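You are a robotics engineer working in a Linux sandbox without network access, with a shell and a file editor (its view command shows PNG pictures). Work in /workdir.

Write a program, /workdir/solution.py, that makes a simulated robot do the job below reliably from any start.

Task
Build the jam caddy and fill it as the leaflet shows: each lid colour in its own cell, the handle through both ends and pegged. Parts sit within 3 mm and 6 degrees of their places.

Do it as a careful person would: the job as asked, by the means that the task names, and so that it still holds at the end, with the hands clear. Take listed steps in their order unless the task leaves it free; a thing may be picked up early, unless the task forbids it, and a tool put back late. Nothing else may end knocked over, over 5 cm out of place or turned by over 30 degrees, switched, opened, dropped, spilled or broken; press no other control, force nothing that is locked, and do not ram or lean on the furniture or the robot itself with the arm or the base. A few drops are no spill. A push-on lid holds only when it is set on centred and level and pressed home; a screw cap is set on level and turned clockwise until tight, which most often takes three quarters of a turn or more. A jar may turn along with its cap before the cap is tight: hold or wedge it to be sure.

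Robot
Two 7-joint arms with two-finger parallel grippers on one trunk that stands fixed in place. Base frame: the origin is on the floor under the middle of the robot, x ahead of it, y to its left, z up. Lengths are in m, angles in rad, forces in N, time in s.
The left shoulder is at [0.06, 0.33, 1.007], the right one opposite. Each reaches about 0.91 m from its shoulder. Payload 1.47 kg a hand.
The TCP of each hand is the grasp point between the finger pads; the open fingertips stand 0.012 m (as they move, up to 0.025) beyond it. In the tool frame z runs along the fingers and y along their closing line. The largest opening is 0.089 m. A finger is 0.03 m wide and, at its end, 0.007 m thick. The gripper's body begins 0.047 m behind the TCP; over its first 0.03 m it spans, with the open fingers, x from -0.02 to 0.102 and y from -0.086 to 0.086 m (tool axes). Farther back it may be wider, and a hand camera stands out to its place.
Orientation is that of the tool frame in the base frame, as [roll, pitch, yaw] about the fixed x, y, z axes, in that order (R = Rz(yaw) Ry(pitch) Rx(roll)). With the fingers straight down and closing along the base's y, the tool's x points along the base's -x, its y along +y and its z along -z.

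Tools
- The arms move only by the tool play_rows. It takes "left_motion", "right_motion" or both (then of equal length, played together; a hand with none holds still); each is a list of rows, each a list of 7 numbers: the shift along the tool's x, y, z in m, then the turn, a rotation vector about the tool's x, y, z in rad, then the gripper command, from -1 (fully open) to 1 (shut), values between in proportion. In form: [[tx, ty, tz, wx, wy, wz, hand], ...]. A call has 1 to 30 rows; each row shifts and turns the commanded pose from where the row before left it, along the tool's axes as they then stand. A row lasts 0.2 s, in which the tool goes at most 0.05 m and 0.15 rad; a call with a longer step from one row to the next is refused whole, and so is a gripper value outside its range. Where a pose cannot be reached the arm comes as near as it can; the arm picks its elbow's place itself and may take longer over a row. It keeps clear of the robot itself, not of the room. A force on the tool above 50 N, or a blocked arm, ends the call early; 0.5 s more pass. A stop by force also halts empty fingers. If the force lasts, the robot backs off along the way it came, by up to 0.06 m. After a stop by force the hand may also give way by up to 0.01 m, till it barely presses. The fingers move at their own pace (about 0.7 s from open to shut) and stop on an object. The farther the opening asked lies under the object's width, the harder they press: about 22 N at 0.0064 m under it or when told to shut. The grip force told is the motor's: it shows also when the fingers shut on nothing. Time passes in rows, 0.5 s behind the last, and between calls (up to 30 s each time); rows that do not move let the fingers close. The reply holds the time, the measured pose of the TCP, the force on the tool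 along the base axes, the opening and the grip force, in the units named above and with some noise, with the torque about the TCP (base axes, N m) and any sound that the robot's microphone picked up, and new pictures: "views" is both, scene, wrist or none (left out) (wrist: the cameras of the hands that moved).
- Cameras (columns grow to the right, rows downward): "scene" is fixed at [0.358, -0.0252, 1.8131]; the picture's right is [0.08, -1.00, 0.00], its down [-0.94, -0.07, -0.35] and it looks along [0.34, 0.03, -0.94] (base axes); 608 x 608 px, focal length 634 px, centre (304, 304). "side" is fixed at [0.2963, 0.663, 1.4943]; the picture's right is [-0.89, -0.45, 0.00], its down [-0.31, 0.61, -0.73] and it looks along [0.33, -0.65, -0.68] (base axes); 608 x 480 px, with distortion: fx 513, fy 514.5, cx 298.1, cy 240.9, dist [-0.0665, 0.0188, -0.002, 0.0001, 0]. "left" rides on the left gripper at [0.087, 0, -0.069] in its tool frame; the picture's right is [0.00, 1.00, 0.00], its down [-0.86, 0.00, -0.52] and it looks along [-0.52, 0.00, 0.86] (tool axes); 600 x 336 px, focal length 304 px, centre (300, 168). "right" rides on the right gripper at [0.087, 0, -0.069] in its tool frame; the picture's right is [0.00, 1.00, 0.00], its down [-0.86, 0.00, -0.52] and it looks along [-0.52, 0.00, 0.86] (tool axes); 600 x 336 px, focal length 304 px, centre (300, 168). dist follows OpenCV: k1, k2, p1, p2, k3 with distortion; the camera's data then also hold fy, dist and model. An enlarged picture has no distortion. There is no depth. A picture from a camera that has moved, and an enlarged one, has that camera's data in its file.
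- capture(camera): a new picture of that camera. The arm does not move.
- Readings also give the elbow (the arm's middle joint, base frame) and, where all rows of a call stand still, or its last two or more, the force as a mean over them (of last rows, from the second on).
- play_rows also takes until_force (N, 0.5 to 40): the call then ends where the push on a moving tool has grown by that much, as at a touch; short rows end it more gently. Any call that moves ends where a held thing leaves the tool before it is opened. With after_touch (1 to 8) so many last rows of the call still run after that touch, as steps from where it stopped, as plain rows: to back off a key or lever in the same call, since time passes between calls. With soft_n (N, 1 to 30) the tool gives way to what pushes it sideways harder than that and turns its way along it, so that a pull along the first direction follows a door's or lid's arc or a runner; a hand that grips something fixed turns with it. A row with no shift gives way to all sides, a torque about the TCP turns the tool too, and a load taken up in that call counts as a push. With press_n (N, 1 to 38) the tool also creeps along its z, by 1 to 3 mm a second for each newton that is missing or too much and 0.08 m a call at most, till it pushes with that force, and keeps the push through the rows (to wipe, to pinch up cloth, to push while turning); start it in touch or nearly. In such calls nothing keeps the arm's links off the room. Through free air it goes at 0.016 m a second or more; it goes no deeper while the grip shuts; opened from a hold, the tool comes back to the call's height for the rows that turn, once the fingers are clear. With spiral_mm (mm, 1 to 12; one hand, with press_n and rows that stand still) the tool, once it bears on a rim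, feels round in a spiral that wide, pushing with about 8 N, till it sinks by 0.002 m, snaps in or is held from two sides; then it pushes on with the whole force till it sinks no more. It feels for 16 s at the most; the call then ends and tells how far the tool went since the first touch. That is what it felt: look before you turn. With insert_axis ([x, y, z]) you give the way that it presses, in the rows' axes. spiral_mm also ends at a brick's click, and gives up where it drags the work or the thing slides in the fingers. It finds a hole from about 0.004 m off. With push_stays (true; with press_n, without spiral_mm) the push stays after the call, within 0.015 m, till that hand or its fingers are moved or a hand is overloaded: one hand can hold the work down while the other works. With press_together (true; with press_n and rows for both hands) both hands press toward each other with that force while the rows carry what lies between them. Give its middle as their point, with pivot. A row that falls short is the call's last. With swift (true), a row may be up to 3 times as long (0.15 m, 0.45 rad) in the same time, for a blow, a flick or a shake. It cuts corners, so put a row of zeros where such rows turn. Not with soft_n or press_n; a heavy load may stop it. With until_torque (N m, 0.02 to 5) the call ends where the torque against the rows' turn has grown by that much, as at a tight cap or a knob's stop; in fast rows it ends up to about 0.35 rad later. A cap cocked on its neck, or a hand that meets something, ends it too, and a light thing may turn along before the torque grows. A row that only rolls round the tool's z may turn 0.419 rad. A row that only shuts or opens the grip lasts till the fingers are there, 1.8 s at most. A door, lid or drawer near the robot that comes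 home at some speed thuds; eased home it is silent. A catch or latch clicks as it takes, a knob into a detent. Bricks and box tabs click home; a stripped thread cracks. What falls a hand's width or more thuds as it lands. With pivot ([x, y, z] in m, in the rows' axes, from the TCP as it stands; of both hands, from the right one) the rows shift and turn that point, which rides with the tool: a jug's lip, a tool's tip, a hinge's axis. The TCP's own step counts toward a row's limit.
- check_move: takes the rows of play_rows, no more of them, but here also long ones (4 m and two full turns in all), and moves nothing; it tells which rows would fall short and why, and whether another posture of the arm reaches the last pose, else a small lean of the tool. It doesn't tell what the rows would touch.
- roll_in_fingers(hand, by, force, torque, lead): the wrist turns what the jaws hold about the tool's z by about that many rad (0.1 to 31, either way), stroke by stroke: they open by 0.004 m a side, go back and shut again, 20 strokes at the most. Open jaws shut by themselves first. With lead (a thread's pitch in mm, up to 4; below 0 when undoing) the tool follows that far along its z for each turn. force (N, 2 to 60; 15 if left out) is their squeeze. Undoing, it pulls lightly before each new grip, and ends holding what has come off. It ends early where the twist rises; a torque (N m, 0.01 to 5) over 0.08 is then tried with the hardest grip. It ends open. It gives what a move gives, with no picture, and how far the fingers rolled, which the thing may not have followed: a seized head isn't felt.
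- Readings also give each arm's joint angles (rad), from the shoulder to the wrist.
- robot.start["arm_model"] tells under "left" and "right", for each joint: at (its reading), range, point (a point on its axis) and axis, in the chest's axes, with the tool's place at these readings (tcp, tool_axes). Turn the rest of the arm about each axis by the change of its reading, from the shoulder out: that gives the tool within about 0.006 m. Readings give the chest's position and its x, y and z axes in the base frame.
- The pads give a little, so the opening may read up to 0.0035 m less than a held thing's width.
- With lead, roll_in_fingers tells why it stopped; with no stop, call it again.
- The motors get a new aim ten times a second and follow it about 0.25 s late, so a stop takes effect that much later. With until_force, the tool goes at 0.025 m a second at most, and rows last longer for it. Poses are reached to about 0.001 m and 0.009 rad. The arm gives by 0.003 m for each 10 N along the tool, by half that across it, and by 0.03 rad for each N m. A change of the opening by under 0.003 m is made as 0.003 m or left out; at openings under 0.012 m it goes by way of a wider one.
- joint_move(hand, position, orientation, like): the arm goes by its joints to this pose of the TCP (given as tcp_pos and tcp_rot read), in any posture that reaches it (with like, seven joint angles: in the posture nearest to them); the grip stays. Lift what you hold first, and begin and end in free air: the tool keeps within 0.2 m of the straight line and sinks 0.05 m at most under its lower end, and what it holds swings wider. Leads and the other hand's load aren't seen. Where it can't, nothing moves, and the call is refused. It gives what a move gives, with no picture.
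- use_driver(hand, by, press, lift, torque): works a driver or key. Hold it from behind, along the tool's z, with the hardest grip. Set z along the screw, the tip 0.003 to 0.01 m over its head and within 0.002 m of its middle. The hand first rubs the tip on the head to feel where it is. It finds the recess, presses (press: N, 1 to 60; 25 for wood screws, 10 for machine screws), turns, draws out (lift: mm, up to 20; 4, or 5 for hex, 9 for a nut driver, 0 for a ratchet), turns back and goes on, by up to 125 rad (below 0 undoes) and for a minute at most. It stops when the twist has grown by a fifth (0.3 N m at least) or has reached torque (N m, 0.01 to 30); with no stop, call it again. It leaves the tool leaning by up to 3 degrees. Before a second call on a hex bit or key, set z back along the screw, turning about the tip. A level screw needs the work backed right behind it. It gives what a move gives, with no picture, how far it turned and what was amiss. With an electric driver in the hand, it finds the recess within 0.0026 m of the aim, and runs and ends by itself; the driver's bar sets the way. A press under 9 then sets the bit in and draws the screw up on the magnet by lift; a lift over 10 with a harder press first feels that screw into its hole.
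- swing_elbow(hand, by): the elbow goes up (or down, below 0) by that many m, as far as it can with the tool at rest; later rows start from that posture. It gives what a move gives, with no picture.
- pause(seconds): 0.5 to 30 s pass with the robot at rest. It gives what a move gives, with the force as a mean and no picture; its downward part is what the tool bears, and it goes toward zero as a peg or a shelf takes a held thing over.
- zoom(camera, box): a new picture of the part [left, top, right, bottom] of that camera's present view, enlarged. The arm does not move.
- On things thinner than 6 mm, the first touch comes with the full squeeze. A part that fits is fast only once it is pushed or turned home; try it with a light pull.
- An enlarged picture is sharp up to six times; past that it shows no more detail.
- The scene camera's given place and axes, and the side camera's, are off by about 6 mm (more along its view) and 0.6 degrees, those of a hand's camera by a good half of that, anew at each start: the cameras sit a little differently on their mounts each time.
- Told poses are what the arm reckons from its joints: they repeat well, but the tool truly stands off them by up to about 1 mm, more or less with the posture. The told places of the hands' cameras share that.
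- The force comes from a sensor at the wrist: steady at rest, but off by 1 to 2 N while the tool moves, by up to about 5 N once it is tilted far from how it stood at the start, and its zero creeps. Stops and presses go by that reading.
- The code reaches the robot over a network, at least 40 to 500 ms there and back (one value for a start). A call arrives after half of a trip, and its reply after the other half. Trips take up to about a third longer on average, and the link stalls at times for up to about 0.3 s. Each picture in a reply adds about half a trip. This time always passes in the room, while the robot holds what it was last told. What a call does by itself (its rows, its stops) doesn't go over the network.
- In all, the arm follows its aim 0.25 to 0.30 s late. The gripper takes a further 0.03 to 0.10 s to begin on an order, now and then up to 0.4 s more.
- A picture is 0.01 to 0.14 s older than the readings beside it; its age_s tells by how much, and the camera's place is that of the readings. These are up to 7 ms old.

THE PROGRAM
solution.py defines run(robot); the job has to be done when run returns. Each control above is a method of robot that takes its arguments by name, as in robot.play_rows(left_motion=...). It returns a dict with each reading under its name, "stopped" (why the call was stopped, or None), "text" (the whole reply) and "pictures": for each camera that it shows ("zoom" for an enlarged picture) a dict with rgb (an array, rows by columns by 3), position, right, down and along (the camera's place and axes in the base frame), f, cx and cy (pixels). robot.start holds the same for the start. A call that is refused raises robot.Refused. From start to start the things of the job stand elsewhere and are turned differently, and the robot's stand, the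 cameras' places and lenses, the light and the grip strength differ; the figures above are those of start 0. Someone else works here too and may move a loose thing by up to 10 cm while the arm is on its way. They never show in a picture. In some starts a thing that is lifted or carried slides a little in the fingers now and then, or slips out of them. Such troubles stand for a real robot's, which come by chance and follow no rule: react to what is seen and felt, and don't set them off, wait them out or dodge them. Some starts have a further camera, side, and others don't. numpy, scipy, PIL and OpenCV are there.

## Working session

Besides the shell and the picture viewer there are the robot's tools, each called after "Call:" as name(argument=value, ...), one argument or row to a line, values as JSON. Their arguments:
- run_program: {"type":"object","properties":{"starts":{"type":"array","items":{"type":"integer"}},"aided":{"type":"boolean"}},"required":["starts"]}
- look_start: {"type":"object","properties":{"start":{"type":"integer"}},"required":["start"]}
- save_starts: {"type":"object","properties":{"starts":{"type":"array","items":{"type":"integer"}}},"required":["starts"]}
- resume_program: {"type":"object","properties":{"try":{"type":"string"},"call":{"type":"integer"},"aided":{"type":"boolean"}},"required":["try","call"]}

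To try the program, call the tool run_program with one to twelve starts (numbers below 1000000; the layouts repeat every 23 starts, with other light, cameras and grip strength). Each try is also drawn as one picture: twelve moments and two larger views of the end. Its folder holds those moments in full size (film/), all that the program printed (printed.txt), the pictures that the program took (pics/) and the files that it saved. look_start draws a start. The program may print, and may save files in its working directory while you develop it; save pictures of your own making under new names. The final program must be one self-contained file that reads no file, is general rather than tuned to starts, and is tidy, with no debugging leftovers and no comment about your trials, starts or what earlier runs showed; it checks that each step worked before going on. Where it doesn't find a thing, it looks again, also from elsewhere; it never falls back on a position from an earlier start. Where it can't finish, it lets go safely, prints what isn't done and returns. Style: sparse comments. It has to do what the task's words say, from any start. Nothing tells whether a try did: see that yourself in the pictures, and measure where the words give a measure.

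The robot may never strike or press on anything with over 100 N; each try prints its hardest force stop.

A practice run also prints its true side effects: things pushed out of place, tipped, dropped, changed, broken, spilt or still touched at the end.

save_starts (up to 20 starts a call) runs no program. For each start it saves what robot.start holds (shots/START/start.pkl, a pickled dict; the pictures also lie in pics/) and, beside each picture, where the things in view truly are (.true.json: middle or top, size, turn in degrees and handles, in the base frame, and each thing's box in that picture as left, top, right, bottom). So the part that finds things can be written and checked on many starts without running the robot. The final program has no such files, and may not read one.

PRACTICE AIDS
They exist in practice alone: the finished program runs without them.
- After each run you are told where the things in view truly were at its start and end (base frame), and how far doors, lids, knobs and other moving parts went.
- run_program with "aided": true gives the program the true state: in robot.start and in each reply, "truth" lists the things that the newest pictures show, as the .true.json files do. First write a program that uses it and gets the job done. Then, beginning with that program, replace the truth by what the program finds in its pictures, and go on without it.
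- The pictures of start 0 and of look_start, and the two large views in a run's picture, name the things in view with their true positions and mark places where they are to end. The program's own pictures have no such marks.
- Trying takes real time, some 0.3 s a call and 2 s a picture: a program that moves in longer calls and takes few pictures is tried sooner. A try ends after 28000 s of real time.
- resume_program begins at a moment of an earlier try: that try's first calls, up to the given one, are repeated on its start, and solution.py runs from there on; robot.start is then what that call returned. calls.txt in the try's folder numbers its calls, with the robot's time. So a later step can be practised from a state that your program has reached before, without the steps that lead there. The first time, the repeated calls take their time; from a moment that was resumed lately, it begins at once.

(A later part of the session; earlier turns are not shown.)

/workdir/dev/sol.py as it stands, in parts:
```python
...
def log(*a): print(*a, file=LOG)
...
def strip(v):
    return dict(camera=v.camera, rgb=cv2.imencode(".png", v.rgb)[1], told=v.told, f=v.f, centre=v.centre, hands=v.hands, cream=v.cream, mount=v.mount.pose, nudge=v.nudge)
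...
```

Call:
run_program(
  starts=[188,189,190,191,192,193,195,196],
  aided=true,
)

```text
start 188: the program ran to its end; ended at 1036 s after 649 calls; force stops 0; side effects: none; picture: runs/042_start188/film.png
truly, at the start (base frame, m): caddy frame middle [0.731, -0.01, 0.795], turned -92.0 degrees; side slat middle [0.589, 0.294, 0.748], turned -92.0 degrees; side slat middle [0.644, 0.293, 0.748], turned -92.0 degrees; long divider middle [0.702, 0.291, 0.748], turned -92.0 degrees; short divider middle [0.763, 0.359, 0.748], turned -92.0 degrees; short divider middle [0.759, 0.214, 0.748], turned -92.0 degrees; strawberry jam jar middle [0.663, -0.303, 0.76], turned -117.0 degrees; apricot jam jar middle [0.576, -0.386, 0.76], turned -100.0 degrees; plum jam jar middle [0.665, -0.218, 0.76], turned -83.0 degrees; gooseberry jam jar middle [0.578, -0.301, 0.76], turned -116.0 degrees; blueberry jam jar middle [0.661, -0.388, 0.76], turned -99.0 degrees; lemon jam jar middle [0.58, -0.216, 0.76], turned -82.0 degrees; handle bar middle [0.743, -0.3, 0.749], turned -92.0 degrees; peg middle [0.59, 0.154, 0.752], turned -92.0 degrees; peg middle [0.66, 0.152, 0.752], turned -92.0 degrees; scrap tin middle [0.715, 0.71, 0.734], turned -90.0 degrees
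truly, at the end (base frame, m): caddy frame middle [0.605, -0.011, 0.795], turned -91.0 degrees; side slat middle [0.589, 0.294, 0.748], turned -92.0 degrees; side slat middle [0.644, 0.293, 0.748], turned -92.0 degrees; long divider middle [0.702, 0.291, 0.748], turned -92.0 degrees; short divider middle [0.763, 0.359, 0.748], turned -92.0 degrees; short divider middle [0.759, 0.214, 0.748], turned -92.0 degrees; strawberry jam jar middle [0.663, -0.303, 0.76], turned -117.0 degrees; apricot jam jar middle [0.576, -0.386, 0.76], turned -100.0 degrees; plum jam jar middle [0.665, -0.218, 0.76], turned -83.0 degrees; gooseberry jam jar middle [0.578, -0.301, 0.76], turned -116.0 degrees; blueberry jam jar middle [0.661, -0.388, 0.76], turned -99.0 degrees; lemon jam jar middle [0.58, -0.216, 0.76], turned -82.0 degrees; handle bar middle [0.605, -0.011, 0.838], turned 89.0 degrees; peg middle [0.607, 0.09, 0.844], turned -45.0 degrees; peg middle [0.602, -0.113, 0.844], turned -46.0 degrees; cream work board middle [0.791, -0.012, 0.738], turned -92.0 degrees
Trying again: the peg has slipped from the fingers.
Trying again: the frame is not where it was.
Trying again: the peg has slipped from the fingers.
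The caddy is built and filled.

start 189: the program ran to its end; ended at 1334 s after 903 calls; force stops 0; side effects: jc peg1 on the floor; picture: runs/042_start189/film.png
truly, at the start (base frame, m): caddy frame middle [0.724, -0.043, 0.795], turned -93.0 degrees; side slat middle [0.588, 0.264, 0.748], turned -93.0 degrees; side slat middle [0.643, 0.261, 0.748], turned -93.0 degrees; long divider middle [0.7, 0.259, 0.748], turned -93.0 degrees; short divider middle [0.763, 0.326, 0.748], turned -93.0 degrees; short divider middle [0.756, 0.181, 0.748], turned -93.0 degrees; strawberry jam jar middle [0.65, -0.335, 0.76], turned -118.0 degrees; apricot jam jar middle [0.561, -0.416, 0.76], turned -101.0 degrees; plum jam jar middle [0.654, -0.25, 0.76], turned -84.0 degrees; gooseberry jam jar middle [0.565, -0.331, 0.76], turned -117.0 degrees; blueberry jam jar middle [0.646, -0.419, 0.76], turned -100.0 degrees; lemon jam jar middle [0.569, -0.246, 0.76], turned -83.0 degrees; handle bar middle [0.73, -0.333, 0.749], turned -93.0 degrees; peg middle [0.586, 0.124, 0.752], turned -93.0 degrees; peg middle [0.656, 0.121, 0.752], turned -93.0 degrees
truly, at the end (base frame, m): caddy frame middle [0.6, -0.036, 0.795], turned -89.0 degrees; side slat middle [0.588, 0.264, 0.748], turned -93.0 degrees; side slat middle [0.643, 0.261, 0.748], turned -93.0 degrees; long divider middle [0.7, 0.259, 0.748], turned -93.0 degrees; short divider middle [0.763, 0.326, 0.748], turned -93.0 degrees; short divider middle [0.756, 0.181, 0.748], turned -93.0 degrees; strawberry jam jar middle [0.65, -0.335, 0.76], turned -118.0 degrees; apricot jam jar middle [0.561, -0.416, 0.76], turned -101.0 degrees; plum jam jar middle [0.654, -0.25, 0.76], turned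 -84.0 degrees; gooseberry jam jar middle [0.565, -0.331, 0.76], turned -117.0 degrees; blueberry jam jar middle [0.646, -0.419, 0.76], turned -100.0 degrees; lemon jam jar middle [0.569, -0.246, 0.76], turned -83.0 degrees; handle bar middle [0.6, -0.036, 0.838], turned 90.0 degrees; peg middle [0.209, 0.247, 0.011], turned -116.0 degrees; peg middle [0.601, -0.138, 0.844], turned -41.0 degrees; cream work board middle [0.784, -0.045, 0.738], turned -93.0 degrees
Trying again: the peg is not where it should be.
Trying again: the peg is not to be found.
Trying again: the peg is not to be found.
Trying again: the peg is not to be found.
Trying again: the peg is not to be found.
Trying again: the peg is not to be found.
Trying again: the peg is not to be found.
Trying again: the peg is not to be found.
Trying again: the peg is not to be found.
Trying again: the peg is not to be found.
The caddy is built and filled.

start 190: the program ran to its end; ended at 1418 s after 667 calls; force stops 0; side effects: none; picture: runs/042_start190/film.png
truly, at the start (base frame, m): caddy frame middle [0.742, 0.018, 0.795], turned -89.0 degrees; side slat middle [0.589, 0.316, 0.748], turned -89.0 degrees; side slat middle [0.644, 0.317, 0.748], turned -89.0 degrees; long divider middle [0.702, 0.317, 0.748], turned -89.0 degrees; short divider middle [0.76, 0.388, 0.748], turned -89.0 degrees; short divider middle [0.761, 0.243, 0.748], turned -89.0 degrees; strawberry jam jar middle [0.685, -0.278, 0.76], turned -114.0 degrees; apricot jam jar middle [0.601, -0.364, 0.76], turned -97.0 degrees; plum jam jar middle [0.684, -0.193, 0.76], turned -80.0 degrees; gooseberry jam jar middle [0.6, -0.279, 0.76], turned -113.0 degrees; blueberry jam jar middle [0.686, -0.363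, 0.76], turned -96.0 degrees; lemon jam jar middle [0.599, -0.194, 0.76], turned -79.0 degrees; handle bar middle [0.765, -0.272, 0.749], turned -89.0 degrees; peg middle [0.595, 0.176, 0.752], turned -89.0 degrees; peg middle [0.665, 0.177, 0.752], turned -89.0 degrees
truly, at the end (base frame, m): caddy frame middle [0.594, 0.018, 0.795], turned -108.0 degrees; side slat middle [0.589, 0.316, 0.748], turned -89.0 degrees; side slat middle [0.644, 0.317, 0.748], turned -89.0 degrees; long divider middle [0.702, 0.317, 0.748], turned -89.0 degrees; short divider middle [0.76, 0.388, 0.748], turned -89.0 degrees; short divider middle [0.761, 0.243, 0.748], turned -89.0 degrees; strawberry jam jar middle [0.685, -0.278, 0.76], turned -114.0 degrees; apricot jam jar middle [0.601, -0.364, 0.76], turned -97.0 degrees; plum jam jar middle [0.684, -0.193, 0.76], turned -80.0 degrees; gooseberry jam jar middle [0.6, -0.279, 0.76], turned -113.0 degrees; blueberry jam jar middle [0.686, -0.363, 0.76], turned -96.0 degrees; lemon jam jar middle [0.599, -0.194, 0.76], turned -79.0 degrees; handle bar middle [0.624, 0.11, 0.838], turned -112.0 degrees; peg middle [0.662, 0.204, 0.833], turned -128.0 degrees; peg middle [0.665, 0.177, 0.752], turned -89.0 degrees; cream work board middle [0.802, 0.018, 0.738], turned -89.0 degrees
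Trying again: the frame is not where it was.
Trying again: the handle's end is not between the fingers.
Trying again: the handle's end is not between the fingers.
Trying again: the handle's end is not between the fingers.
Trying again: the handle's end is not between the fingers.
Trying again: the handle's end is not between the fingers.
Trying again: the handle's end is not between the fingers.
Trying again: the handle's end is not between the fingers.
Trying again: the handle's end is not between the fingers.
Trying again: the handle's end is not between the fingers.
Trying again: the handle's end is not between the fingers.
Trying again: the handle's end is not between the fingers.
Trying again: the handle's end is not between the fingers.
Trying again: the handle's end is not between the fingers.
Trying again: the handle's end is not between the fingers.
Trying again: the handle's end is not between the fingers.
Trying again: the handle's end is not between the fingers.
Trying again: the handle's end is not between the fingers.
Trying again: the handle's end is not between the fingers.
Trying again: the handle's end is not between the fingers.
The caddy is built and filled.

start 191: the program ran to its end; ended at 389 s after 217 calls; force stops 0; side effects: none; picture: runs/042_start191/film.png
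truly, at the start (base frame, m): caddy frame middle [0.737, -0.038, 0.795], turned -92.0 degrees; side slat middle [0.597, 0.267, 0.748], turned -92.0 degrees; side slat middle [0.652, 0.265, 0.748], turned -92.0 degrees; long divider middle [0.71, 0.263, 0.748], turned -92.0 degrees; short divider middle [0.771, 0.331, 0.748], turned -92.0 degrees; short divider middle [0.767, 0.186, 0.748], turned -92.0 degrees; strawberry jam jar middle [0.667, -0.331, 0.76], turned -117.0 degrees; apricot jam jar middle [0.579, -0.413, 0.76], turned -100.0 degrees; plum jam jar middle [0.67, -0.246, 0.76], turned -83.0 degrees; gooseberry jam jar middle [0.582, -0.328, 0.76], turned -116.0 degrees; blueberry jam jar middle [0.664, -0.415, 0.76], turned -99.0 degrees; lemon jam jar middle [0.585, -0.243, 0.76], turned -82.0 degrees; handle bar middle [0.747, -0.328, 0.749], turned -92.0 degrees; peg middle [0.597, 0.127, 0.752], turned -92.0 degrees; peg middle [0.667, 0.125, 0.752], turned -92.0 degrees; scrap tin middle [0.715, 0.71, 0.734], turned -90.0 degrees
truly, at the end (base frame, m): caddy frame middle [0.615, -0.033, 0.795], turned -90.0 degrees; side slat middle [0.597, 0.267, 0.748], turned -92.0 degrees; side slat middle [0.652, 0.265, 0.748], turned -92.0 degrees; long divider middle [0.71, 0.263, 0.748], turned -92.0 degrees; short divider middle [0.771, 0.331, 0.748], turned -92.0 degrees; short divider middle [0.767, 0.186, 0.748], turned -92.0 degrees; strawberry jam jar middle [0.667, -0.331, 0.76], turned -117.0 degrees; apricot jam jar middle [0.579, -0.413, 0.76], turned -100.0 degrees; plum jam jar middle [0.67, -0.246, 0.76], turned -83.0 degrees; gooseberry jam jar middle [0.582, -0.328, 0.76], turned -116.0 degrees; blueberry jam jar middle [0.664,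 -0.415, 0.76], turned -99.0 degrees; lemon jam jar middle [0.585, -0.243, 0.76], turned -82.0 degrees; handle bar middle [0.615, -0.033, 0.838], turned 89.0 degrees; peg middle [0.617, 0.069, 0.844], turned -14.0 degrees; peg middle [0.613, -0.135, 0.844], turned -57.0 degrees; cream work board middle [0.797, -0.04, 0.738], turned -92.0 degrees
The caddy is built and filled.

start 192: the program ran to its end; ended at 1061 s after 649 calls; force stops 0; side effects: none; picture: runs/042_start192/film.png
truly, at the start (base frame, m): caddy frame middle [0.732, -0.077, 0.795], turned -93.0 degrees; side slat middle [0.601, 0.232, 0.748], turned -93.0 degrees; side slat middle [0.656, 0.228, 0.748], turned -93.0 degrees; long divider middle [0.714, 0.225, 0.748], turned -93.0 degrees; short divider middle [0.777, 0.291, 0.748], turned -93.0 degrees; short divider middle [0.768, 0.146, 0.748], turned -93.0 degrees; strawberry jam jar middle [0.655, -0.368, 0.76], turned -118.0 degrees; apricot jam jar middle [0.565, -0.447, 0.76], turned -101.0 degrees; plum jam jar middle [0.66, -0.283, 0.76], turned -84.0 degrees; gooseberry jam jar middle [0.57, -0.363, 0.76], turned -117.0 degrees; blueberry jam jar middle [0.65, -0.453, 0.76], turned -100.0 degrees; lemon jam jar middle [0.575, -0.278, 0.76], turned -83.0 degrees; handle bar middle [0.735, -0.368, 0.749], turned -93.0 degrees; peg middle [0.597, 0.092, 0.752], turned -93.0 degrees; peg middle [0.667, 0.087, 0.752], turned -93.0 degrees
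truly, at the end (base frame, m): caddy frame middle [0.618, -0.086, 0.795], turned -91.0 degrees; side slat middle [0.601, 0.232, 0.748], turned -93.0 degrees; side slat middle [0.656, 0.228, 0.748], turned -93.0 degrees; long divider middle [0.714, 0.225, 0.748], turned -93.0 degrees; short divider middle [0.777, 0.291, 0.748], turned -93.0 degrees; short divider middle [0.768, 0.146, 0.748], turned -93.0 degrees; strawberry jam jar middle [0.655, -0.368, 0.76], turned -118.0 degrees; apricot jam jar middle [0.565, -0.448, 0.76], turned -101.0 degrees; plum jam jar middle [0.66, -0.283, 0.76], turned -84.0 degrees; gooseberry jam jar middle [0.57, -0.363, 0.76], turned -117.0 degrees; blueberry jam jar middle [0.65, -0.453, 0.76], turned -100.0 degrees; lemon jam jar middle [0.575, -0.278, 0.76], turned -83.0 degrees; handle bar middle [0.618, -0.086, 0.838], turned 89.0 degrees; peg middle [0.62, 0.016, 0.844], turned -80.0 degrees; peg middle [0.615, -0.189, 0.844], turned -45.0 degrees; cream work board middle [0.792, -0.081, 0.738], turned -93.0 degrees
Trying again: the peg is not where it should be.
Trying again: the frame is not where it was.
The caddy is built and filled.

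start 193: the program ran to its end; ended at 707 s after 380 calls; force stops 0; side effects: none; picture: runs/042_start193/film.png
truly, at the start (base frame, m): caddy frame middle [0.743, -0.07, 0.795], turned -93.0 degrees; side slat middle [0.607, 0.236, 0.748], turned -93.0 degrees; side slat middle [0.662, 0.234, 0.748], turned -93.0 degrees; long divider middle [0.72, 0.231, 0.748], turned -93.0 degrees; short divider middle [0.782, 0.298, 0.748], turned -93.0 degrees; short divider middle [0.776, 0.154, 0.748], turned -93.0 degrees; strawberry jam jar middle [0.67, -0.362, 0.76], turned -118.0 degrees; apricot jam jar middle [0.581, -0.443, 0.76], turned -101.0 degrees; plum jam jar middle [0.674, -0.277, 0.76], turned -84.0 degrees; gooseberry jam jar middle [0.585, -0.358, 0.76], turned -117.0 degrees; blueberry jam jar middle [0.666, -0.447, 0.76], turned -100.0 degrees; lemon jam jar middle [0.589, -0.273, 0.76], turned -83.0 degrees; handle bar middle [0.75, -0.361, 0.749], turned -93.0 degrees; peg middle [0.606, 0.096, 0.752], turned -93.0 degrees; peg middle [0.676, 0.093, 0.752], turned -93.0 degrees
truly, at the end (base frame, m): caddy frame middle [0.626, -0.06, 0.795], turned -90.0 degrees; side slat middle [0.607, 0.236, 0.748], turned -93.0 degrees; side slat middle [0.662, 0.234, 0.748], turned -93.0 degrees; long divider middle [0.72, 0.231, 0.748], turned -93.0 degrees; short divider middle [0.782, 0.298, 0.748], turned -93.0 degrees; short divider middle [0.776, 0.154, 0.748], turned -93.0 degrees; strawberry jam jar middle [0.67, -0.362, 0.76], turned -118.0 degrees; apricot jam jar middle [0.581, -0.443, 0.76], turned -101.0 degrees; plum jam jar middle [0.674, -0.277, 0.76], turned -84.0 degrees; gooseberry jam jar middle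 [0.585, -0.358, 0.76], turned -117.0 degrees; blueberry jam jar middle [0.666, -0.447, 0.76], turned -100.0 degrees; lemon jam jar middle [0.589, -0.273, 0.76], turned -83.0 degrees; handle bar middle [0.626, -0.06, 0.838], turned 90.0 degrees; peg middle [0.626, 0.041, 0.844], turned 136.0 degrees; peg middle [0.626, -0.163, 0.844], turned -41.0 degrees; cream work board middle [0.803, -0.073, 0.738], turned -93.0 degrees
The caddy is built and filled.

start 195: the program ran to its end; ended at 572 s after 377 calls; force stops 0; side effects: none; picture: runs/042_start195/film.png
truly, at the start (base frame, m): caddy frame middle [0.721, -0.025, 0.795], turned -92.0 degrees; side slat middle [0.583, 0.28, 0.748], turned -92.0 degrees; side slat middle [0.638, 0.278, 0.748], turned -92.0 degrees; long divider middle [0.696, 0.276, 0.748], turned -92.0 degrees; short divider middle [0.758, 0.344, 0.748], turned -92.0 degrees; short divider middle [0.752, 0.199, 0.748], turned -92.0 degrees; strawberry jam jar middle [0.65, -0.318, 0.76], turned -117.0 degrees; apricot jam jar middle [0.561, -0.399, 0.76], turned -100.0 degrees; plum jam jar middle [0.653, -0.233, 0.76], turned -83.0 degrees; gooseberry jam jar middle [0.565, -0.314, 0.76], turned -116.0 degrees; blueberry jam jar middle [0.646, -0.403, 0.76], turned -99.0 degrees; lemon jam jar middle [0.568, -0.229, 0.76], turned -82.0 degrees; handle bar middle [0.73, -0.316, 0.749], turned -92.0 degrees; peg middle [0.582, 0.14, 0.752], turned -92.0 degrees; peg middle [0.652, 0.138, 0.752], turned -92.0 degrees; scrap tin middle [0.715, 0.71, 0.734], turned -90.0 degrees
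truly, at the end (base frame, m): caddy frame middle [0.607, -0.03, 0.795], turned -90.0 degrees; side slat middle [0.583, 0.28, 0.748], turned -92.0 degrees; side slat middle [0.638, 0.278, 0.748], turned -92.0 degrees; long divider middle [0.696, 0.276, 0.748], turned -92.0 degrees; short divider middle [0.758, 0.344, 0.748], turned -92.0 degrees; short divider middle [0.752, 0.199, 0.748], turned -92.0 degrees; strawberry jam jar middle [0.65, -0.318, 0.76], turned -117.0 degrees; apricot jam jar middle [0.561, -0.399, 0.76], turned -100.0 degrees; plum jam jar middle [0.653, -0.233, 0.76], turned -83.0 degrees; gooseberry jam jar middle [0.565, -0.314, 0.76], turned -116.0 degrees; blueberry jam jar middle [0.646, -0.403, 0.76], turned -99.0 degrees; lemon jam jar middle [0.568, -0.229, 0.76], turned -82.0 degrees; handle bar middle [0.607, -0.03, 0.838], turned 90.0 degrees; peg middle [0.609, 0.072, 0.844], turned -81.0 degrees; peg middle [0.606, -0.132, 0.844], turned -42.0 degrees; cream work board middle [0.781, -0.028, 0.738], turned -92.0 degrees
Trying again: the peg has slipped from the fingers.
Trying again: the left hand does not come free.
Trying again: the frame is not where it was.
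The caddy is built and filled.

start 196: the program ran to its end; ended at 899 s after 534 calls; force stops 1, the hardest at 50 N; side effects: none; picture: runs/042_start196/film.png
truly, at the start (base frame, m): caddy frame middle [0.734, -0.024, 0.795], turned -91.0 degrees; side slat middle [0.591, 0.279, 0.748], turned -91.0 degrees; side slat middle [0.646, 0.278, 0.748], turned -91.0 degrees; long divider middle [0.704, 0.277, 0.748], turned -91.0 degrees; short divider middle [0.764, 0.346, 0.748], turned -91.0 degrees; short divider middle [0.761, 0.201, 0.748], turned -91.0 degrees; strawberry jam jar middle [0.668, -0.317, 0.76], turned -116.0 degrees; apricot jam jar middle [0.581, -0.401, 0.76], turned -99.0 degrees; plum jam jar middle [0.67, -0.232, 0.76], turned -82.0 degrees; gooseberry jam jar middle [0.583, -0.316, 0.76], turned -115.0 degrees; blueberry jam jar middle [0.666, -0.402, 0.76], turned -98.0 degrees; lemon jam jar middle [0.585, -0.231, 0.76], turned -81.0 degrees; handle bar middle [0.748, -0.314, 0.749], turned -91.0 degrees; peg middle [0.593, 0.139, 0.752], turned -91.0 degrees; peg middle [0.663, 0.138, 0.752], turned -91.0 degrees
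truly, at the end (base frame, m): caddy frame middle [0.616, -0.011, 0.795], turned -90.0 degrees; side slat middle [0.591, 0.279, 0.748], turned -91.0 degrees; side slat middle [0.646, 0.278, 0.748], turned -91.0 degrees; long divider middle [0.704, 0.277, 0.748], turned -91.0 degrees; short divider middle [0.764, 0.346, 0.748], turned -91.0 degrees; short divider middle [0.761, 0.201, 0.748], turned -91.0 degrees; strawberry jam jar middle [0.668, -0.317, 0.76], turned -116.0 degrees; apricot jam jar middle [0.581, -0.401, 0.76], turned -99.0 degrees; plum jam jar middle [0.67, -0.232, 0.76], turned -82.0 degrees; gooseberry jam jar middle [0.583, -0.316, 0.76], turned -115.0 degrees; blueberry jam jar middle [0.666, -0.402, 0.76], turned -98.0 degrees; lemon jam jar middle [0.585, -0.231, 0.76], turned -81.0 degrees; handle bar middle [0.616, -0.011, 0.838], turned 90.0 degrees; peg middle [0.616, 0.09, 0.844], turned 134.0 degrees; peg middle [0.616, -0.113, 0.844], turned -53.0 degrees; cream work board middle [0.794, -0.025, 0.738], turned -91.0 degrees
Trying again: the peg does not sit in its place.
Trying again: the peg is not to be seen.
Trying again: the left arm has met something.
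The caddy is built and filled.
```

```bash
cd /workdir; cat > dev/t91.py <<'EOF'
import glob,re,sys,collections,numpy as np
R=collections.defaultdict(list)
for f in sorted(glob.glob(f'/workdir/runs/{sys.argv[1]}_*/log.txt')):
    n=0
    for l in open(f):
        if l.startswith('PEGTEST'):
            v=[float(x) for x in re.findall(r'-?\d+\.?\d*|nan',l)]; n+=1
            R[tuple(v[:3])].append(v[3:])
            odd=not(abs(v[8]+10)<2 and abs(v[7])<2.5 and abs(v[11])<2.5)
            if odd: print(f[-16:-8],n,l.strip())
        elif l.startswith(('PEGODD','TROUBLE')): print('    ',f[-16:-8],l.strip()[:100])
    print(f[-16:-8],'n',n)
for k,v in sorted(R.items()):
    v=np.array(v); print(k,len(v),'bar|y|>2.5',int((abs(v[:,8])>2.5).sum()),'bar|y|>1.5',int((abs(v[:,8])>1.5).sum()),'peg high',int((abs(v[:,5]+10)>1.5).sum()))
EOF
python3 dev/t91.py 042 | uniq | cut -c1-150 | head -90
```

```text
start188 1 PEGTEST 10 0 2 F 0.1 -0.0 0.4 peg 0.0 5.0 -11.0 -2.0 bar 0.0 4.0 0.0 frame 0.0 0.0 0.0
start188 3 PEGTEST 10 -1 0 F -0.2 -0.3 0.3 peg 0.0 -4.0 -11.0 -2.0 bar 0.0 -5.0 0.0 frame 0.0 0.0 0.0
start188 7 PEGTEST 10 0 2 F -0.0 -0.2 0.4 peg 0.0 4.0 -11.0 -2.0 bar 0.0 3.0 0.0 frame 0.0 1.0 0.0
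start188 9 PEGTEST 10 -1 0 F -0.0 -0.2 0.3 peg 1.0 -5.0 -11.0 -2.0 bar 1.0 -5.0 0.0 frame 1.0 1.0 0.0
start188 12 PEGTEST 10 0 0 F 0.1 -0.2 0.1 peg 2.0 -5.0 4.0 1.0 bar 1.0 -6.0 0.0 frame 1.0 1.0 0.0
     start188 PEGODD 2.0 -7.0 -11.0 -2.0 bar 1.0 -8.0 0.0
start188 15 PEGTEST 10 -1 0 F -0.1 -0.3 0.2 peg 0.0 -7.0 -11.0 -2.0 bar 1.0 -8.0 0.0 frame 1.0 2.0 0.0
start188 19 PEGTEST 10 0 2 F 0.0 -0.3 0.2 peg 2.0 0.0 -4.0 4.0 bar 1.0 -1.0 1.0 frame 1.0 2.0 0.0
     start188 PEGODD 0.0 -1.0 -11.0 -2.0 bar 1.0 -2.0 0.0
start188 25 PEGTEST 10 0 2 F 0.1 -0.2 0.3 peg 1.0 6.0 -11.0 -2.0 bar 1.0 5.0 0.0 frame 1.0 3.0 0.0
start188 27 PEGTEST 10 -1 0 F 0.2 0.0 0.2 peg 5.0 5.0 -11.0 -2.0 bar 2.0 4.0 0.0 frame 2.0 5.0 0.0
start188 29 PEGTEST 10 1 0 F -0.3 -0.3 0.5 peg 3.0 5.0 -11.0 -2.0 bar 2.0 4.0 0.0 frame 2.0 5.0 0.0
start188 30 PEGTEST 10 0 0 F 0.0 -0.1 0.4 peg 4.0 -8.0 -11.0 -2.0 bar 2.0 -8.0 0.0 frame 2.0 5.0 0.0
     start188 TROUBLE the peg has slipped from the fingers
     start188 TROUBLE the frame is not where it was
     start188 TROUBLE the peg has slipped from the fingers
start188 31 PEGTEST 10 0 2 F 1.0 1.0 -0.4 peg 0.0 -4.0 -10.0 -3.0 bar -1.0 -3.0 0.0 frame 0.0 0.0 0.0
start188 33 PEGTEST 10 -1 0 F 1.2 0.8 -0.3 peg 1.0 -4.0 -10.0 -3.0 bar 0.0 -2.0 0.0 frame 0.0 0.0 0.0
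start188 35 PEGTEST 10 1 0 F 0.9 0.7 -0.3 peg 0.0 -13.0 -9.0 -1.0 bar 0.0 -13.0 0.0 frame 1.0 1.0 0.0
     start188 PEGODD 0.0 -13.0 -9.0 -1.0 bar 0.0 -13.0 0.0
start188 n 35
start189 5 PEGTEST 10 1 0 F -0.8 -0.7 -0.7 peg -1.0 3.0 -9.0 -1.0 bar -1.0 3.0 0.0 frame 0.0 1.0 0.0
start189 6 PEGTEST 10 0 0 F -0.3 -0.8 -0.6 peg 0.0 4.0 -10.0 -1.0 bar -1.0 5.0 0.0 frame 0.0 1.0 0.0
start189 9 PEGTEST 10 -1 0 F -0.1 -0.9 -0.4 peg -1.0 7.0 -10.0 -1.0 bar -1.0 7.0 0.0 frame 0.0 1.0 0.0
start189 12 PEGTEST 10 0 0 F 0.2 -0.8 -0.2 peg 0.0 6.0 -10.0 -1.0 bar -1.0 6.0 0.0 frame 0.0 1.0 0.0
start189 13 PEGTEST 10 0 2 F -0.4 -0.6 -0.4 peg -2.0 -7.0 -10.0 -1.0 bar -1.0 -6.0 0.0 frame 0.0 1.0 0.0
start189 17 PEGTEST 10 1 0 F -0.2 -0.8 -0.5 peg -1.0 -4.0 -10.0 -1.0 bar -1.0 -4.0 0.0 frame 0.0 1.0 0.0
start189 22 PEGTEST 4 0 0 F -0.3 -0.7 -0.4 peg 58.0 46.0 -102.0 -1.0 bar 0.0 2.0 0.0 frame 1.0 2.0 0.0
     start189 PEGODD 58.0 46.0 -102.0 -1.0 bar 0.0 2.0 0.0
     start189 TROUBLE the peg is not where it should be
     start189 TROUBLE the peg is not to be found
start189 n 22
start190 5 PEGTEST 10 1 0 F -0.1 0.7 0.3 peg 26.0 66.0 -16.0 8.0 bar -3.0 69.0 1.0 frame -24.0 0.0 0.0
     start190 PEGODD 20.0 65.0 -15.0 3.0 bar 1.0 66.0 1.0
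     start190 TROUBLE the frame is not where it was
     start190 TROUBLE the handle's end is not between the fingers
start190 n 5
start191 3 PEGTEST 10 -1 0 F 0.2 -0.1 -0.1 peg 0.0 -6.0 -11.0 -2.0 bar 1.0 -6.0 0.0 frame 0.0 0.0 0.0
start191 n 3
start192 1 PEGTEST 10 0 2 F -0.1 -0.0 0.2 peg 0.0 4.0 -116.0 89.0 bar 0.0 0.0 0.0 frame 0.0 0.0 0.0
     start192 PEGODD 0.0 4.0 -116.0 89.0 bar 0.0 0.0 0.0
     start192 TROUBLE the peg is not where it should be
     start192 TROUBLE the frame is not where it was
start192 4 PEGTEST 4 0 0 F -0.8 0.7 -0.1 peg 4.0 -3.0 -10.0 -2.0 bar 1.0 -3.0 0.0 frame 2.0 -1.0 0.0
start192 6 PEGTEST 10 0 0 F -0.8 0.7 -0.2 peg 4.0 -3.0 -10.0 -2.0 bar 2.0 -3.0 0.0 frame 3.0 -3.0 0.0
start192 7 PEGTEST 10 0 2 F -0.6 0.7 -0.3 peg 5.0 -3.0 -10.0 -2.0 bar 3.0 -3.0 0.0 frame 3.0 -4.0 0.0
start192 8 PEGTEST 0 0 0 F -0.6 1.2 1.8 peg 5.0 -3.0 -10.0 -2.0 bar 2.0 -3.0 0.0 frame 3.0 -4.0 0.0
start192 9 PEGTEST 10 -1 0 F -0.6 0.8 -0.2 peg 5.0 -4.0 -10.0 -2.0 bar 3.0 -4.0 0.0 frame 4.0 -5.0 0.0
start192 10 PEGTEST 4 0 0 F -0.7 0.8 -0.4 peg 5.0 -5.0 -10.0 -2.0 bar 3.0 -4.0 0.0 frame 4.0 -5.0 0.0
start192 12 PEGTEST 10 0 0 F -0.6 0.9 -0.1 peg 5.0 -5.0 -10.0 -2.0 bar 3.0 -5.0 0.0 frame 4.0 -5.0 0.0
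start192 13 PEGTEST 10 0 2 F -0.6 0.9 -0.2 peg 5.0 -3.0 -10.0 -2.0 bar 3.0 -4.0 0.0 frame 4.0 -5.0 0.0
start192 14 PEGTEST 0 0 0 F -0.7 1.3 0.6 peg 7.0 -5.0 -10.0 -2.0 bar 4.0 -5.0 0.0 frame 5.0 -6.0 0.0
start192 15 PEGTEST 10 -1 0 F -0.6 0.7 -0.4 peg 6.0 -4.0 -10.0 -2.0 bar 4.0 -4.0 0.0 frame 5.0 -7.0 0.0
start192 16 PEGTEST 4 0 0 F -0.6 0.8 -0.1 peg 8.0 -6.0 -10.0 -2.0 bar 4.0 -5.0 0.0 frame 5.0 -7.0 0.0
start192 17 PEGTEST 10 1 0 F -0.5 0.9 -0.2 peg 8.0 -4.0 -10.0 -2.0 bar 4.0 -3.0 0.0 frame 5.0 -7.0 0.0
start192 18 PEGTEST 10 0 0 F -0.4 0.8 -0.3 peg 6.0 -5.0 -10.0 -2.0 bar 4.0 -4.0 0.0 frame 5.0 -7.0 0.0
start192 19 PEGTEST 10 0 2 F -0.6 0.6 0.1 peg 6.0 -5.0 -10.0 -2.0 bar 4.0 -4.0 0.0 frame 5.0 -7.0 0.0
start192 20 PEGTEST 0 0 0 F -0.6 1.1 1.0 peg 7.0 -3.0 -10.0 -2.0 bar 4.0 -3.0 0.0 frame 5.0 -7.0 0.0
start192 21 PEGTEST 10 -1 0 F -0.6 0.7 -0.3 peg 6.0 -5.0 -10.0 -2.0 bar 4.0 -4.0 0.0 frame 5.0 -7.0 0.0
start192 22 PEGTEST 4 0 0 F -0.5 1.0 -0.2 peg 7.0 -4.0 -10.0 -2.0 bar 4.0 -3.0 0.0 frame 5.0 -7.0 0.0
start192 23 PEGTEST 10 1 0 F -0.6 0.6 -0.4 peg 7.0 -4.0 -10.0 -2.0 bar 5.0 -4.0 0.0 frame 5.0 -7.0 0.0
start192 24 PEGTEST 10 0 0 F -0.5 0.7 -0.4 peg 6.0 -4.0 -10.0 -2.0 bar 4.0 -4.0 0.0 frame 5.0 -8.0 0.0
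start192 25 PEGTEST 10 0 2 F -0.7 0.7 -0.3 peg 7.0 -4.0 -10.0 -2.0 bar 4.0 -4.0 0.0 frame 5.0 -8.0 0.0
start192 26 PEGTEST 0 0 0 F -0.6 1.0 0.5 peg 7.0 -4.0 -10.0 -2.0 bar 4.0 -4.0 0.0 frame 5.0 -8.0 0.0
start192 27 PEGTEST 10 -1 0 F -0.6 0.9 0.0 peg 5.0 -4.0 -10.0 -2.0 bar 4.0 -4.0 0.0 frame 5.0 -8.0 0.0
start192 28 PEGTEST 4 0 0 F -0.7 0.9 0.0 peg 5.0 -3.0 -10.0 -2.0 bar 4.0 -3.0 0.0 frame 5.0 -8.0 0.0
start192 29 PEGTEST 10 1 0 F -1.5 0.8 -0.0 peg 7.0 -4.0 -10.0 -2.0 bar 4.0 -3.0 0.0 frame 5.0 -8.0 0.0
start192 30 PEGTEST 10 0 0 F -1.0 0.7 -0.1 peg 7.0 -4.0 -10.0 -2.0 bar 5.0 -4.0 0.0 frame 5.0 -8.0 0.0
start192 31 PEGTEST 10 0 2 F -0.7 0.7 -0.2 peg 6.0 -4.0 -10.0 -2.0 bar 4.0 -3.0 0.0 frame 5.0 -8.0 0.0
start192 32 PEGTEST 0 0 0 F -0.7 0.6 0.1 peg 6.0 -4.0 -10.0 -2.0 bar 5.0 -4.0 0.0 frame 5.0 -8.0 0.0
start192 33 PEGTEST 10 -1 0 F -0.7 0.8 -0.1 peg 7.0 -9.0 -10.0 -2.0 bar 4.0 -9.0 0.0 frame 5.0 -8.0 0.0
     start192 PEGODD 7.0 -9.0 -10.0 -2.0 bar 4.0 -9.0 0.0
     start192 TROUBLE the frame is not where it was
start192 n 33
start193 3 PEGTEST 10 -1 0 F -0.2 -0.3 0.1 peg 1.0 4.0 -11.0 0.0 bar -1.0 4.0 0.0 frame -1.0 0.0 0.0
start193 9 PEGTEST 10 -1 0 F -0.5 -0.3 0.2 peg 1.0 -3.0 -11.0 0.0 bar 0.0 -3.0 0.0 frame -1.0 0.0 0.0
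start193 13 PEGTEST 10 0 2 F -0.5 -0.4 -0.1 peg 1.0 4.0 -11.0 0.0 bar 0.0 4.0 0.0 frame 0.0 0.0 0.0
start193 16 PEGTEST 4 0 0 F -0.3 -0.4 0.1 peg 2.0 -6.0 -10.0 2.0 bar 0.0 -6.0 0.0 frame 0.0 1.0 0.0
start193 18 PEGTEST 10 0 0 F -0.4 -0.3 -0.0 peg 2.0 1.0 -8.0 1.0 bar 0.0 1.0 1.0 frame 0.0 1.0 0.0
start193 24 PEGTEST 10 0 0 F -0.4 -0.2 0.1 peg 0.0 -7.0 -11.0 0.0 bar -1.0 -7.0 0.0 frame 0.0 1.0 0.0
start193 25 PEGTEST 10 0 2 F -0.2 -0.3 0.2 peg 10.0 -9.0 2.0 52.0 bar 0.0 1.0 0.0 frame 0.0 0.0 0.0
     start193 PEGODD 10.0 -9.0 2.0 52.0 bar 0.0 1.0 0.0
start193 n 25
start195 7 PEGTEST 10 0 2 F -0.7 0.2 0.5 peg 1.0 0.0 -7.0 2.0 bar 1.0 0.0 1.0 frame 1.0 0.0 0.0
     start195 PEGODD 1.0 0.0 -11.0 0.0 bar 1.0 0.0 0.0
start195 9 PEGTEST 10 -1 0 F -0.7 0.2 0.2 peg 1.0 5.0 -11.0 0.0 bar 1.0 4.0 0.0 frame 1.0 0.0 0.0
start195 12 PEGTEST 10 0 0 F -0.7 0.2 0.5 peg 2.0 -2.0 -11.0 0.0 bar 1.0 -3.0 0.0 frame 1.0 0.0 0.0
start195 13 PEGTEST 10 0 2 F -0.6 0.3 0.4 peg 2.0 -4.0 -11.0 0.0 bar 1.0 -4.0 0.0 frame 1.0 1.0 0.0
start195 15 PEGTEST 10 -1 0 F -0.2 0.4 0.4 peg -1.0 -7.0 -11.0 0.0 bar 0.0 -7.0 0.0 frame 0.0 1.0 0.0
     start195 TROUBLE the peg has slipped from the fingers
```

```bash
cd /workdir; cat > dev/t91.py <<'EOF'
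import glob,re,sys,collections,numpy as np
R=collections.defaultdict(list)
for f in sorted(glob.glob(f'/workdir/runs/{sys.argv[1]}_*/log.txt')):
    V=np.array([[float(x) for x in re.findall(r'-?\d+\.?\d*|nan',l)] for l in open(f) if l.startswith('PEGTEST')])
    if not len(V): continue
    base=np.median(V[:,11])
    for v in V: R[tuple(v[:3])].append((abs(v[11]-base)>2.2, abs(v[8]+10)>1.6, abs(v[8]+10)>5))
for k,v in sorted(R.items()): print([float(x) for x in k],len(v),'slid, high, out',np.sum(v,0))
EOF
python3 dev/t91.py 042; grep -n "PEGTEST\|TROUBLE" runs/042_start191/log.txt | tail -3 | cut -c1-150;  grep -A7 "PEGTEST" runs/042_start191/log.txt | tail -18 | cut -c1-150; echo; grep -B6 "met something" runs/042_start196/log.txt | cut -c1-170 | head -20; grep -B7 "PEGTEST 4 0 0 F -0.3 -0.7 -0.4" runs/042_start189/log.txt | cut -c1-150
```

```text
[0.0, 0.0, 0.0] 29 slid, high, out [2 0 0]
[4.0, 0.0, 0.0] 25 slid, high, out [2 1 1]
[10.0, -1.0, 0.0] 29 slid, high, out [13  1  1]
[10.0, 0.0, 0.0] 22 slid, high, out [7 2 1]
[10.0, 0.0, 2.0] 30 slid, high, out [7 4 3]
[10.0, 1.0, 0.0] 24 slid, high, out [6 1 1]
193:PEGTEST 10 0 2 F -0.1 -0.4 -0.1 peg 0.0 -1.0 -11.0 -2.0 bar 0.0 0.0 0.0 frame 0.0 0.0 0.0
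199:PEGTEST 0 0 0 F 0.2 -0.2 0.1 peg 1.0 -1.0 -11.0 -2.0 bar 1.0 0.0 0.0 frame 0.0 0.0 0.0
205:PEGTEST 10 -1 0 F 0.2 -0.1 -0.1 peg 0.0 -6.0 -11.0 -2.0 bar 1.0 -6.0 0.0 frame 0.0 0.0 0.0
  #146 play_ l (593.8,85.0,877.1 h165.14 t159.2) w13.5 F[ 0.07 -0.31  0.04] sp213 j7 0.3 ey276   
  #147 play_ l (594.6,84.9,886.9 h165.14 t159.3) w13.5 F[-0.1 -0.3 -0.3] sp210 j7 0.3 ey278   
  #148 play_ l (594.9,85.2,877.2 h165.09 t159.2) w13.5 F[ 0.2  -0.21  0.07] sp212 j7 0.3 ey276   
  #149 play_ l (594.9,85.2,877.2 h165.09 t159.2) w21.6 F[ 0.23 -0.2   0.05] sp212 j7 0.3 ey276   
PEGTEST 0 0 0 F 0.2 -0.2 0.1 peg 1.0 -1.0 -11.0 -2.0 bar 1.0 0.0 0.0 frame 0.0 0.0 0.0
  #151 play_ l (594.9,85.3,877.2 h165.09 t159.2) w21.6 F[ 0.23 -0.18  0.  ] sp212 j7 0.3 ey276   
  #152 play_ l (594.9,85.3,877.2 h165.09 t159.2) w13.5 F[ 0.25 -0.19  0.03] sp212 j7 0.3 ey276   
  #153 play_ l (594.8,85.0,886.7 h165.09 t159.2) w13.5 F[ 0.  -0.2 -0.2] sp210 j7 0.3 ey278   
  #154 play_ l (593.1,85.1,886.3 h165.09 t159.2) w13.5 F[ 0.16 -0.11 -0.11] sp212 j7 0.3 ey278   
  #155 play_ l (593.1,85.3,886.3 h165.09 t159.2) w21.6 F[ 0.14 -0.26 -0.05] sp212 j7 0.3 ey278   
PEGTEST 10 -1 0 F 0.2 -0.1 -0.1 peg 0.0 -6.0 -11.0 -2.0 bar 1.0 -6.0 0.0 frame 0.0 0.0 0.0
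  #157 play_ l (593.8,78.8,886.2 h165.13 t159.2) w21.6 F[-0.2  0.  -0.3] sp209 j7 0.3 ey276   
  #158 play_ l (594.3,78.2,881.6 h165.08 t158.9) w22.1 F[-3.   0.7  6.6] sp210 j7 0.3 ey275   
  #159 play_ l (595.4,77.5,883.5 h165.00 t158.9) w0.0 F[-2.81  0.28  8.26] sp209 j7 0.3 ey275   
release left handle [call 159, 475s]
  #160 play_ l (595.3,77.7,883.7 h164.96 t158.8) w8.1 F[-0.34 -0.3   1.37] sp209 j7 0.3 ey276   
  #161 play_ l (595.3,79.3,926.9 h164.92 t159.4) w8.1 F[ 0.  -0.4 -0.1] sp197 j7 0.3 ey283   
  #162 play_ l (595.2,79.4,926.7 h164.92 t159.5) w88.9 F[ 0.16 -0.29 -0.14] sp197 j7 0.3 ey283   

 sight107 peg r30 True 0.96 0.99 (662.0,137.1,732.1 h-1.00 t0.0) moved 0.5
  #462 play_ l (652.1,154.0,861.8 h119.14 t160.0) w28.8 F[ 0.09 -0.45 -0.55] sp157 j7 -1.1 ey312   
  #463 play_ l (652.3,154.6,822.0 h119.14 t160.0) w28.8 F[ 0.  -0.3 -0.6] sp161 j7 -1.1 ey312   
 sight108 peg r0 True 0.96 0.98 (662.2,136.9,732.2 h-1.00 t0.0) moved 0.3
  #465 play_ l (653.0,154.5,787.2 h119.08 t159.9) w28.8 F[ 0.2 -0.5 -0.5] sp162 j7 -1.1 ey311 6  
  #466 play_ l (654.5,155.9,790.9 h119.22 t159.7) w0.0 F[-0.92  0.13  1.47] sp162 j7 -1.1 ey312  stopped in row 1 (left hand): the force on the tool passed its limit at 5
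TROUBLE the left arm has met something
  #263 play_ l (582.3,84.3,887.0 h150.04 t165.4) w21.5 F[-0.09 -1.17 -0.33] sp196 j7 -0.1 ey286   
PEGTEST 10 -1 0 F -0.1 -1.1 -0.4 peg 2.0 1.0 -9.0 3.0 bar 0.0 1.0 0.0 frame 1.0 2.0 0.0
  #265 play_ l (583.7,83.9,877.1 h150.04 t165.4) w21.5 F[ 0.2 -1.1 -0.4] sp197 j7 -0.1 ey285   
  #266 play_ l (583.6,84.0,876.8 h150.04 t165.4) w13.5 F[-0.01 -0.84 -0.57] sp197 j7 -0.1 ey285   
  #267 play_ l (583.4,83.7,886.8 h150.04 t165.4) w13.5 F[-0.2 -0.9 -0.5] sp195 j7 -0.1 ey286   
  #268 play_ l (583.6,83.8,880.5 h150.04 t165.4) w13.5 F[-0.26 -0.73 -0.42] sp196 j7 -0.1 ey285   
  #269 play_ l (583.7,83.8,880.5 h150.04 t165.4) w21.5 F[-0.31 -0.74 -0.35] sp196 j7 -0.1 ey285   
PEGTEST 4 0 0 F -0.3 -0.7 -0.4 peg 58.0 46.0 -102.0 -1.0 bar 0.0 2.0 0.0 frame 1.0 2.0 0.0
```

```bash
cd /workdir; grep -n "TROUBLE\|PEGODD\|set_in\|review\|  truth\|found \|=>" runs/042_start196/log.txt | cut -c1-190 | tail -30; grep -B14 -A22 "met something" runs/042_start196/log.txt | cut -c1-200 | grep -v "^  #4[5-9][0-9] play_ r"; grep "^#46[56] " -A3 runs/042_start196/texts.txt | cut -c1-420 | head -12
```

```text
86:set_in handle [call 52, 155s]
153:   =>  handle (0.1,0.4,100.7 h0.13 t0.5) misfit 0.5
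154:set_in peg [call 103, 306s]
209:PEGODD 48.0 33.0 -102.0 -1.0 bar -1.0 0.0 0.0
221:TROUBLE the peg does not sit in its place
236:set_in peg [call 172, 443s]
267:TROUBLE the peg is not to be seen
281:set_in peg [call 210, 521s]
310:  truth [([0.653, 0.178, 0.738], 141.0, 90, [0.728, 0.748]), ([0.663, 0.138, 0.752], -91.0, 0, [0.732, 0.772])]
312:   found  peg (666.5,193.0,737.8 h47.81 t90.0)
348:  truth [([0.685, 0.404, 0.738], 135.0, 90, [0.728, 0.748]), ([0.663, 0.138, 0.752], -91.0, 0, [0.732, 0.772])]
350:   found  peg (699.1,417.2,737.8 h43.81 t90.0)
518:PEGODD 3.0 -11.0 -10.0 -1.0 bar 1.0 -10.0 0.0
526:   =>  peg (-0.2,101.5,-6.0 h-0.00 t0.1) misfit 0.6
527:set_in peg [call 439, 1015s]
561:TROUBLE the left arm has met something
576:set_in peg [call 479, 1097s]
618:   =>  peg (0.5,-102.1,-6.0 h-0.00 t0.3) misfit 0.5
619:review peg [call 513, 1164s]
624:   =>  peg (-0.4,101.7,-6.0 h0.00 t0.7) misfit 0.5
625:review peg [call 518, 1174s]
628:   =>  peg (0.2,-102.3,-5.6 h-0.00 t0.1) misfit 0.5
 sight106 peg r0 True 0.96 0.98 (662.1,137.6,732.1 h-1.00 t0.0) moved 0.6
  #456 play_ l (651.7,153.8,786.4 h119.10 t159.8) w28.8 F[ 0.2 -0.4 -0.5] sp163 j7 -1.1 ey311 6  
  #457 play_ l (653.6,154.0,791.5 h119.20 t159.5) w0.0 F[-0.03 -0.01  3.03] sp163 j7 -1.1 ey311   
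  #458 play_ l (653.3,154.1,791.4 h119.06 t159.5) w28.8 F[ 0.22 -0.48 -0.47] sp163 j7 -1.1 ey311   
  #459 play_ l (651.9,154.2,861.4 h119.14 t160.0) w28.8 F[ 0.  -0.4 -0.7] sp157 j7 -1.1 ey312   
choose peg [call 459, 1061s]
   -> left 14.0 (652.6,154.7,786.8 h119.00 t160.0) slant False held [  -0.37   -0.     58.08 -116.4   116.4   -20.53]
  #460 play_ l (652.1,154.0,861.8 h119.14 t160.0) w28.8 F[ 0.1 -0.5 -0.6] sp157 j7 -1.1 ey312   
 sight107 peg r30 True 0.96 0.99 (662.0,137.1,732.1 h-1.00 t0.0) moved 0.5
  #462 play_ l (652.1,154.0,861.8 h119.14 t160.0) w28.8 F[ 0.09 -0.45 -0.55] sp157 j7 -1.1 ey312   
  #463 play_ l (652.3,154.6,822.0 h119.14 t160.0) w28.8 F[ 0.  -0.3 -0.6] sp161 j7 -1.1 ey312   
 sight108 peg r0 True 0.96 0.98 (662.2,136.9,732.2 h-1.00 t0.0) moved 0.3
  #465 play_ l (653.0,154.5,787.2 h119.08 t159.9) w28.8 F[ 0.2 -0.5 -0.5] sp162 j7 -1.1 ey311 6  
  #466 play_ l (654.5,155.9,790.9 h119.22 t159.7) w0.0 F[-0.92  0.13  1.47] sp162 j7 -1.1 ey312  stopped in row 1 (left hand): the force on the tool passed its limit at 50  
TROUBLE the left arm has met something
clear_hands  [call 466, 1072s]
  #467 play_ l (654.3,155.9,790.9 h119.34 t159.7) w20.0 F[ 0.26 -0.33 -0.22] sp162 j7 -1.1 ey312   
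  #468 play_ l (653.4,154.4,909.3 h119.24 t159.7) w20.0 F[ 0.1 -0.5 -0.7] sp149 j7 -1.0 ey315 10  
  #469 play_ l (398.5,149.5,906.6 h89.82 t179.6) w20.0 F[-0.1 -0.4 -0.6] sp306 j7 -1.2 ey315   
  #470 play_ l (398.6,149.6,906.6 h89.87 t179.6) w20.0 F[-0.09 -0.36 -0.54] sp306 j7 -1.2 ey315   
  #471 joint l (399.9,150.0,850.0 h89.87 t179.7) w20.0 F[-0.1 -0.2 -0.7] sp327 j7 -1.1 ey319   
  #472 play_ l (400.0,150.0,850.4 h89.87 t179.7) w88.7 F[-0.15 -0.42 -0.54] sp328 j7 -1.1 ey319   
  #477 joint r (399.8,-150.2,849.6 h-89.87 t179.8) w88.7 F[-0.8 -0.7  0.1] sp328 j7 -1.1 ey-320   
check_frame  [call 478, 1096s]
set_in peg [call 479, 1097s]
choose peg [call 479, 1097s]
   -> left 14.0 (652.7,154.0,786.9 h119.00 t160.0) slant False held [  -0.37   -0.     58.08 -116.4   116.4   -20.53]
  #482 play_ l (653.1,154.5,883.1 h119.07 t160.1) w88.7 F[ 0.2 -0.6 -0.6] sp154 j7 -1.2 ey279   
 sight110 peg r30 True 0.92 0.98 (662.0,137.1,732.2 h-1.00 t0.0) moved 0.3
  #484 play_ l (652.8,154.3,883.4 h119.01 t160.1) w29.5 F[ 0.22 -0.38 -0.5 ] sp154 j7 -1.2 ey279   
#465 ["left joints allow a turn about the tool's z of"] clock: 785.8
left_tcp_pos: [0.653, 0.1545, 0.7872]
left_tcp_rot: [3.138, -0.351, -1.062]
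left_ft_force: [0.2, -0.5, -0.5]
--
#466 ["left joints allow a turn about the tool's z of", 'left_mean force', 'right_mean force', 'stopped in row 1 (left hand)', 'stops so far'] clock: 786.8
left_tcp_pos: [0.6545, 0.1559, 0.7909]
left_tcp_rot: [-3.141, -0.354, -1.061]
left_ft_force: [0.7, 1.0, 3.4]
```

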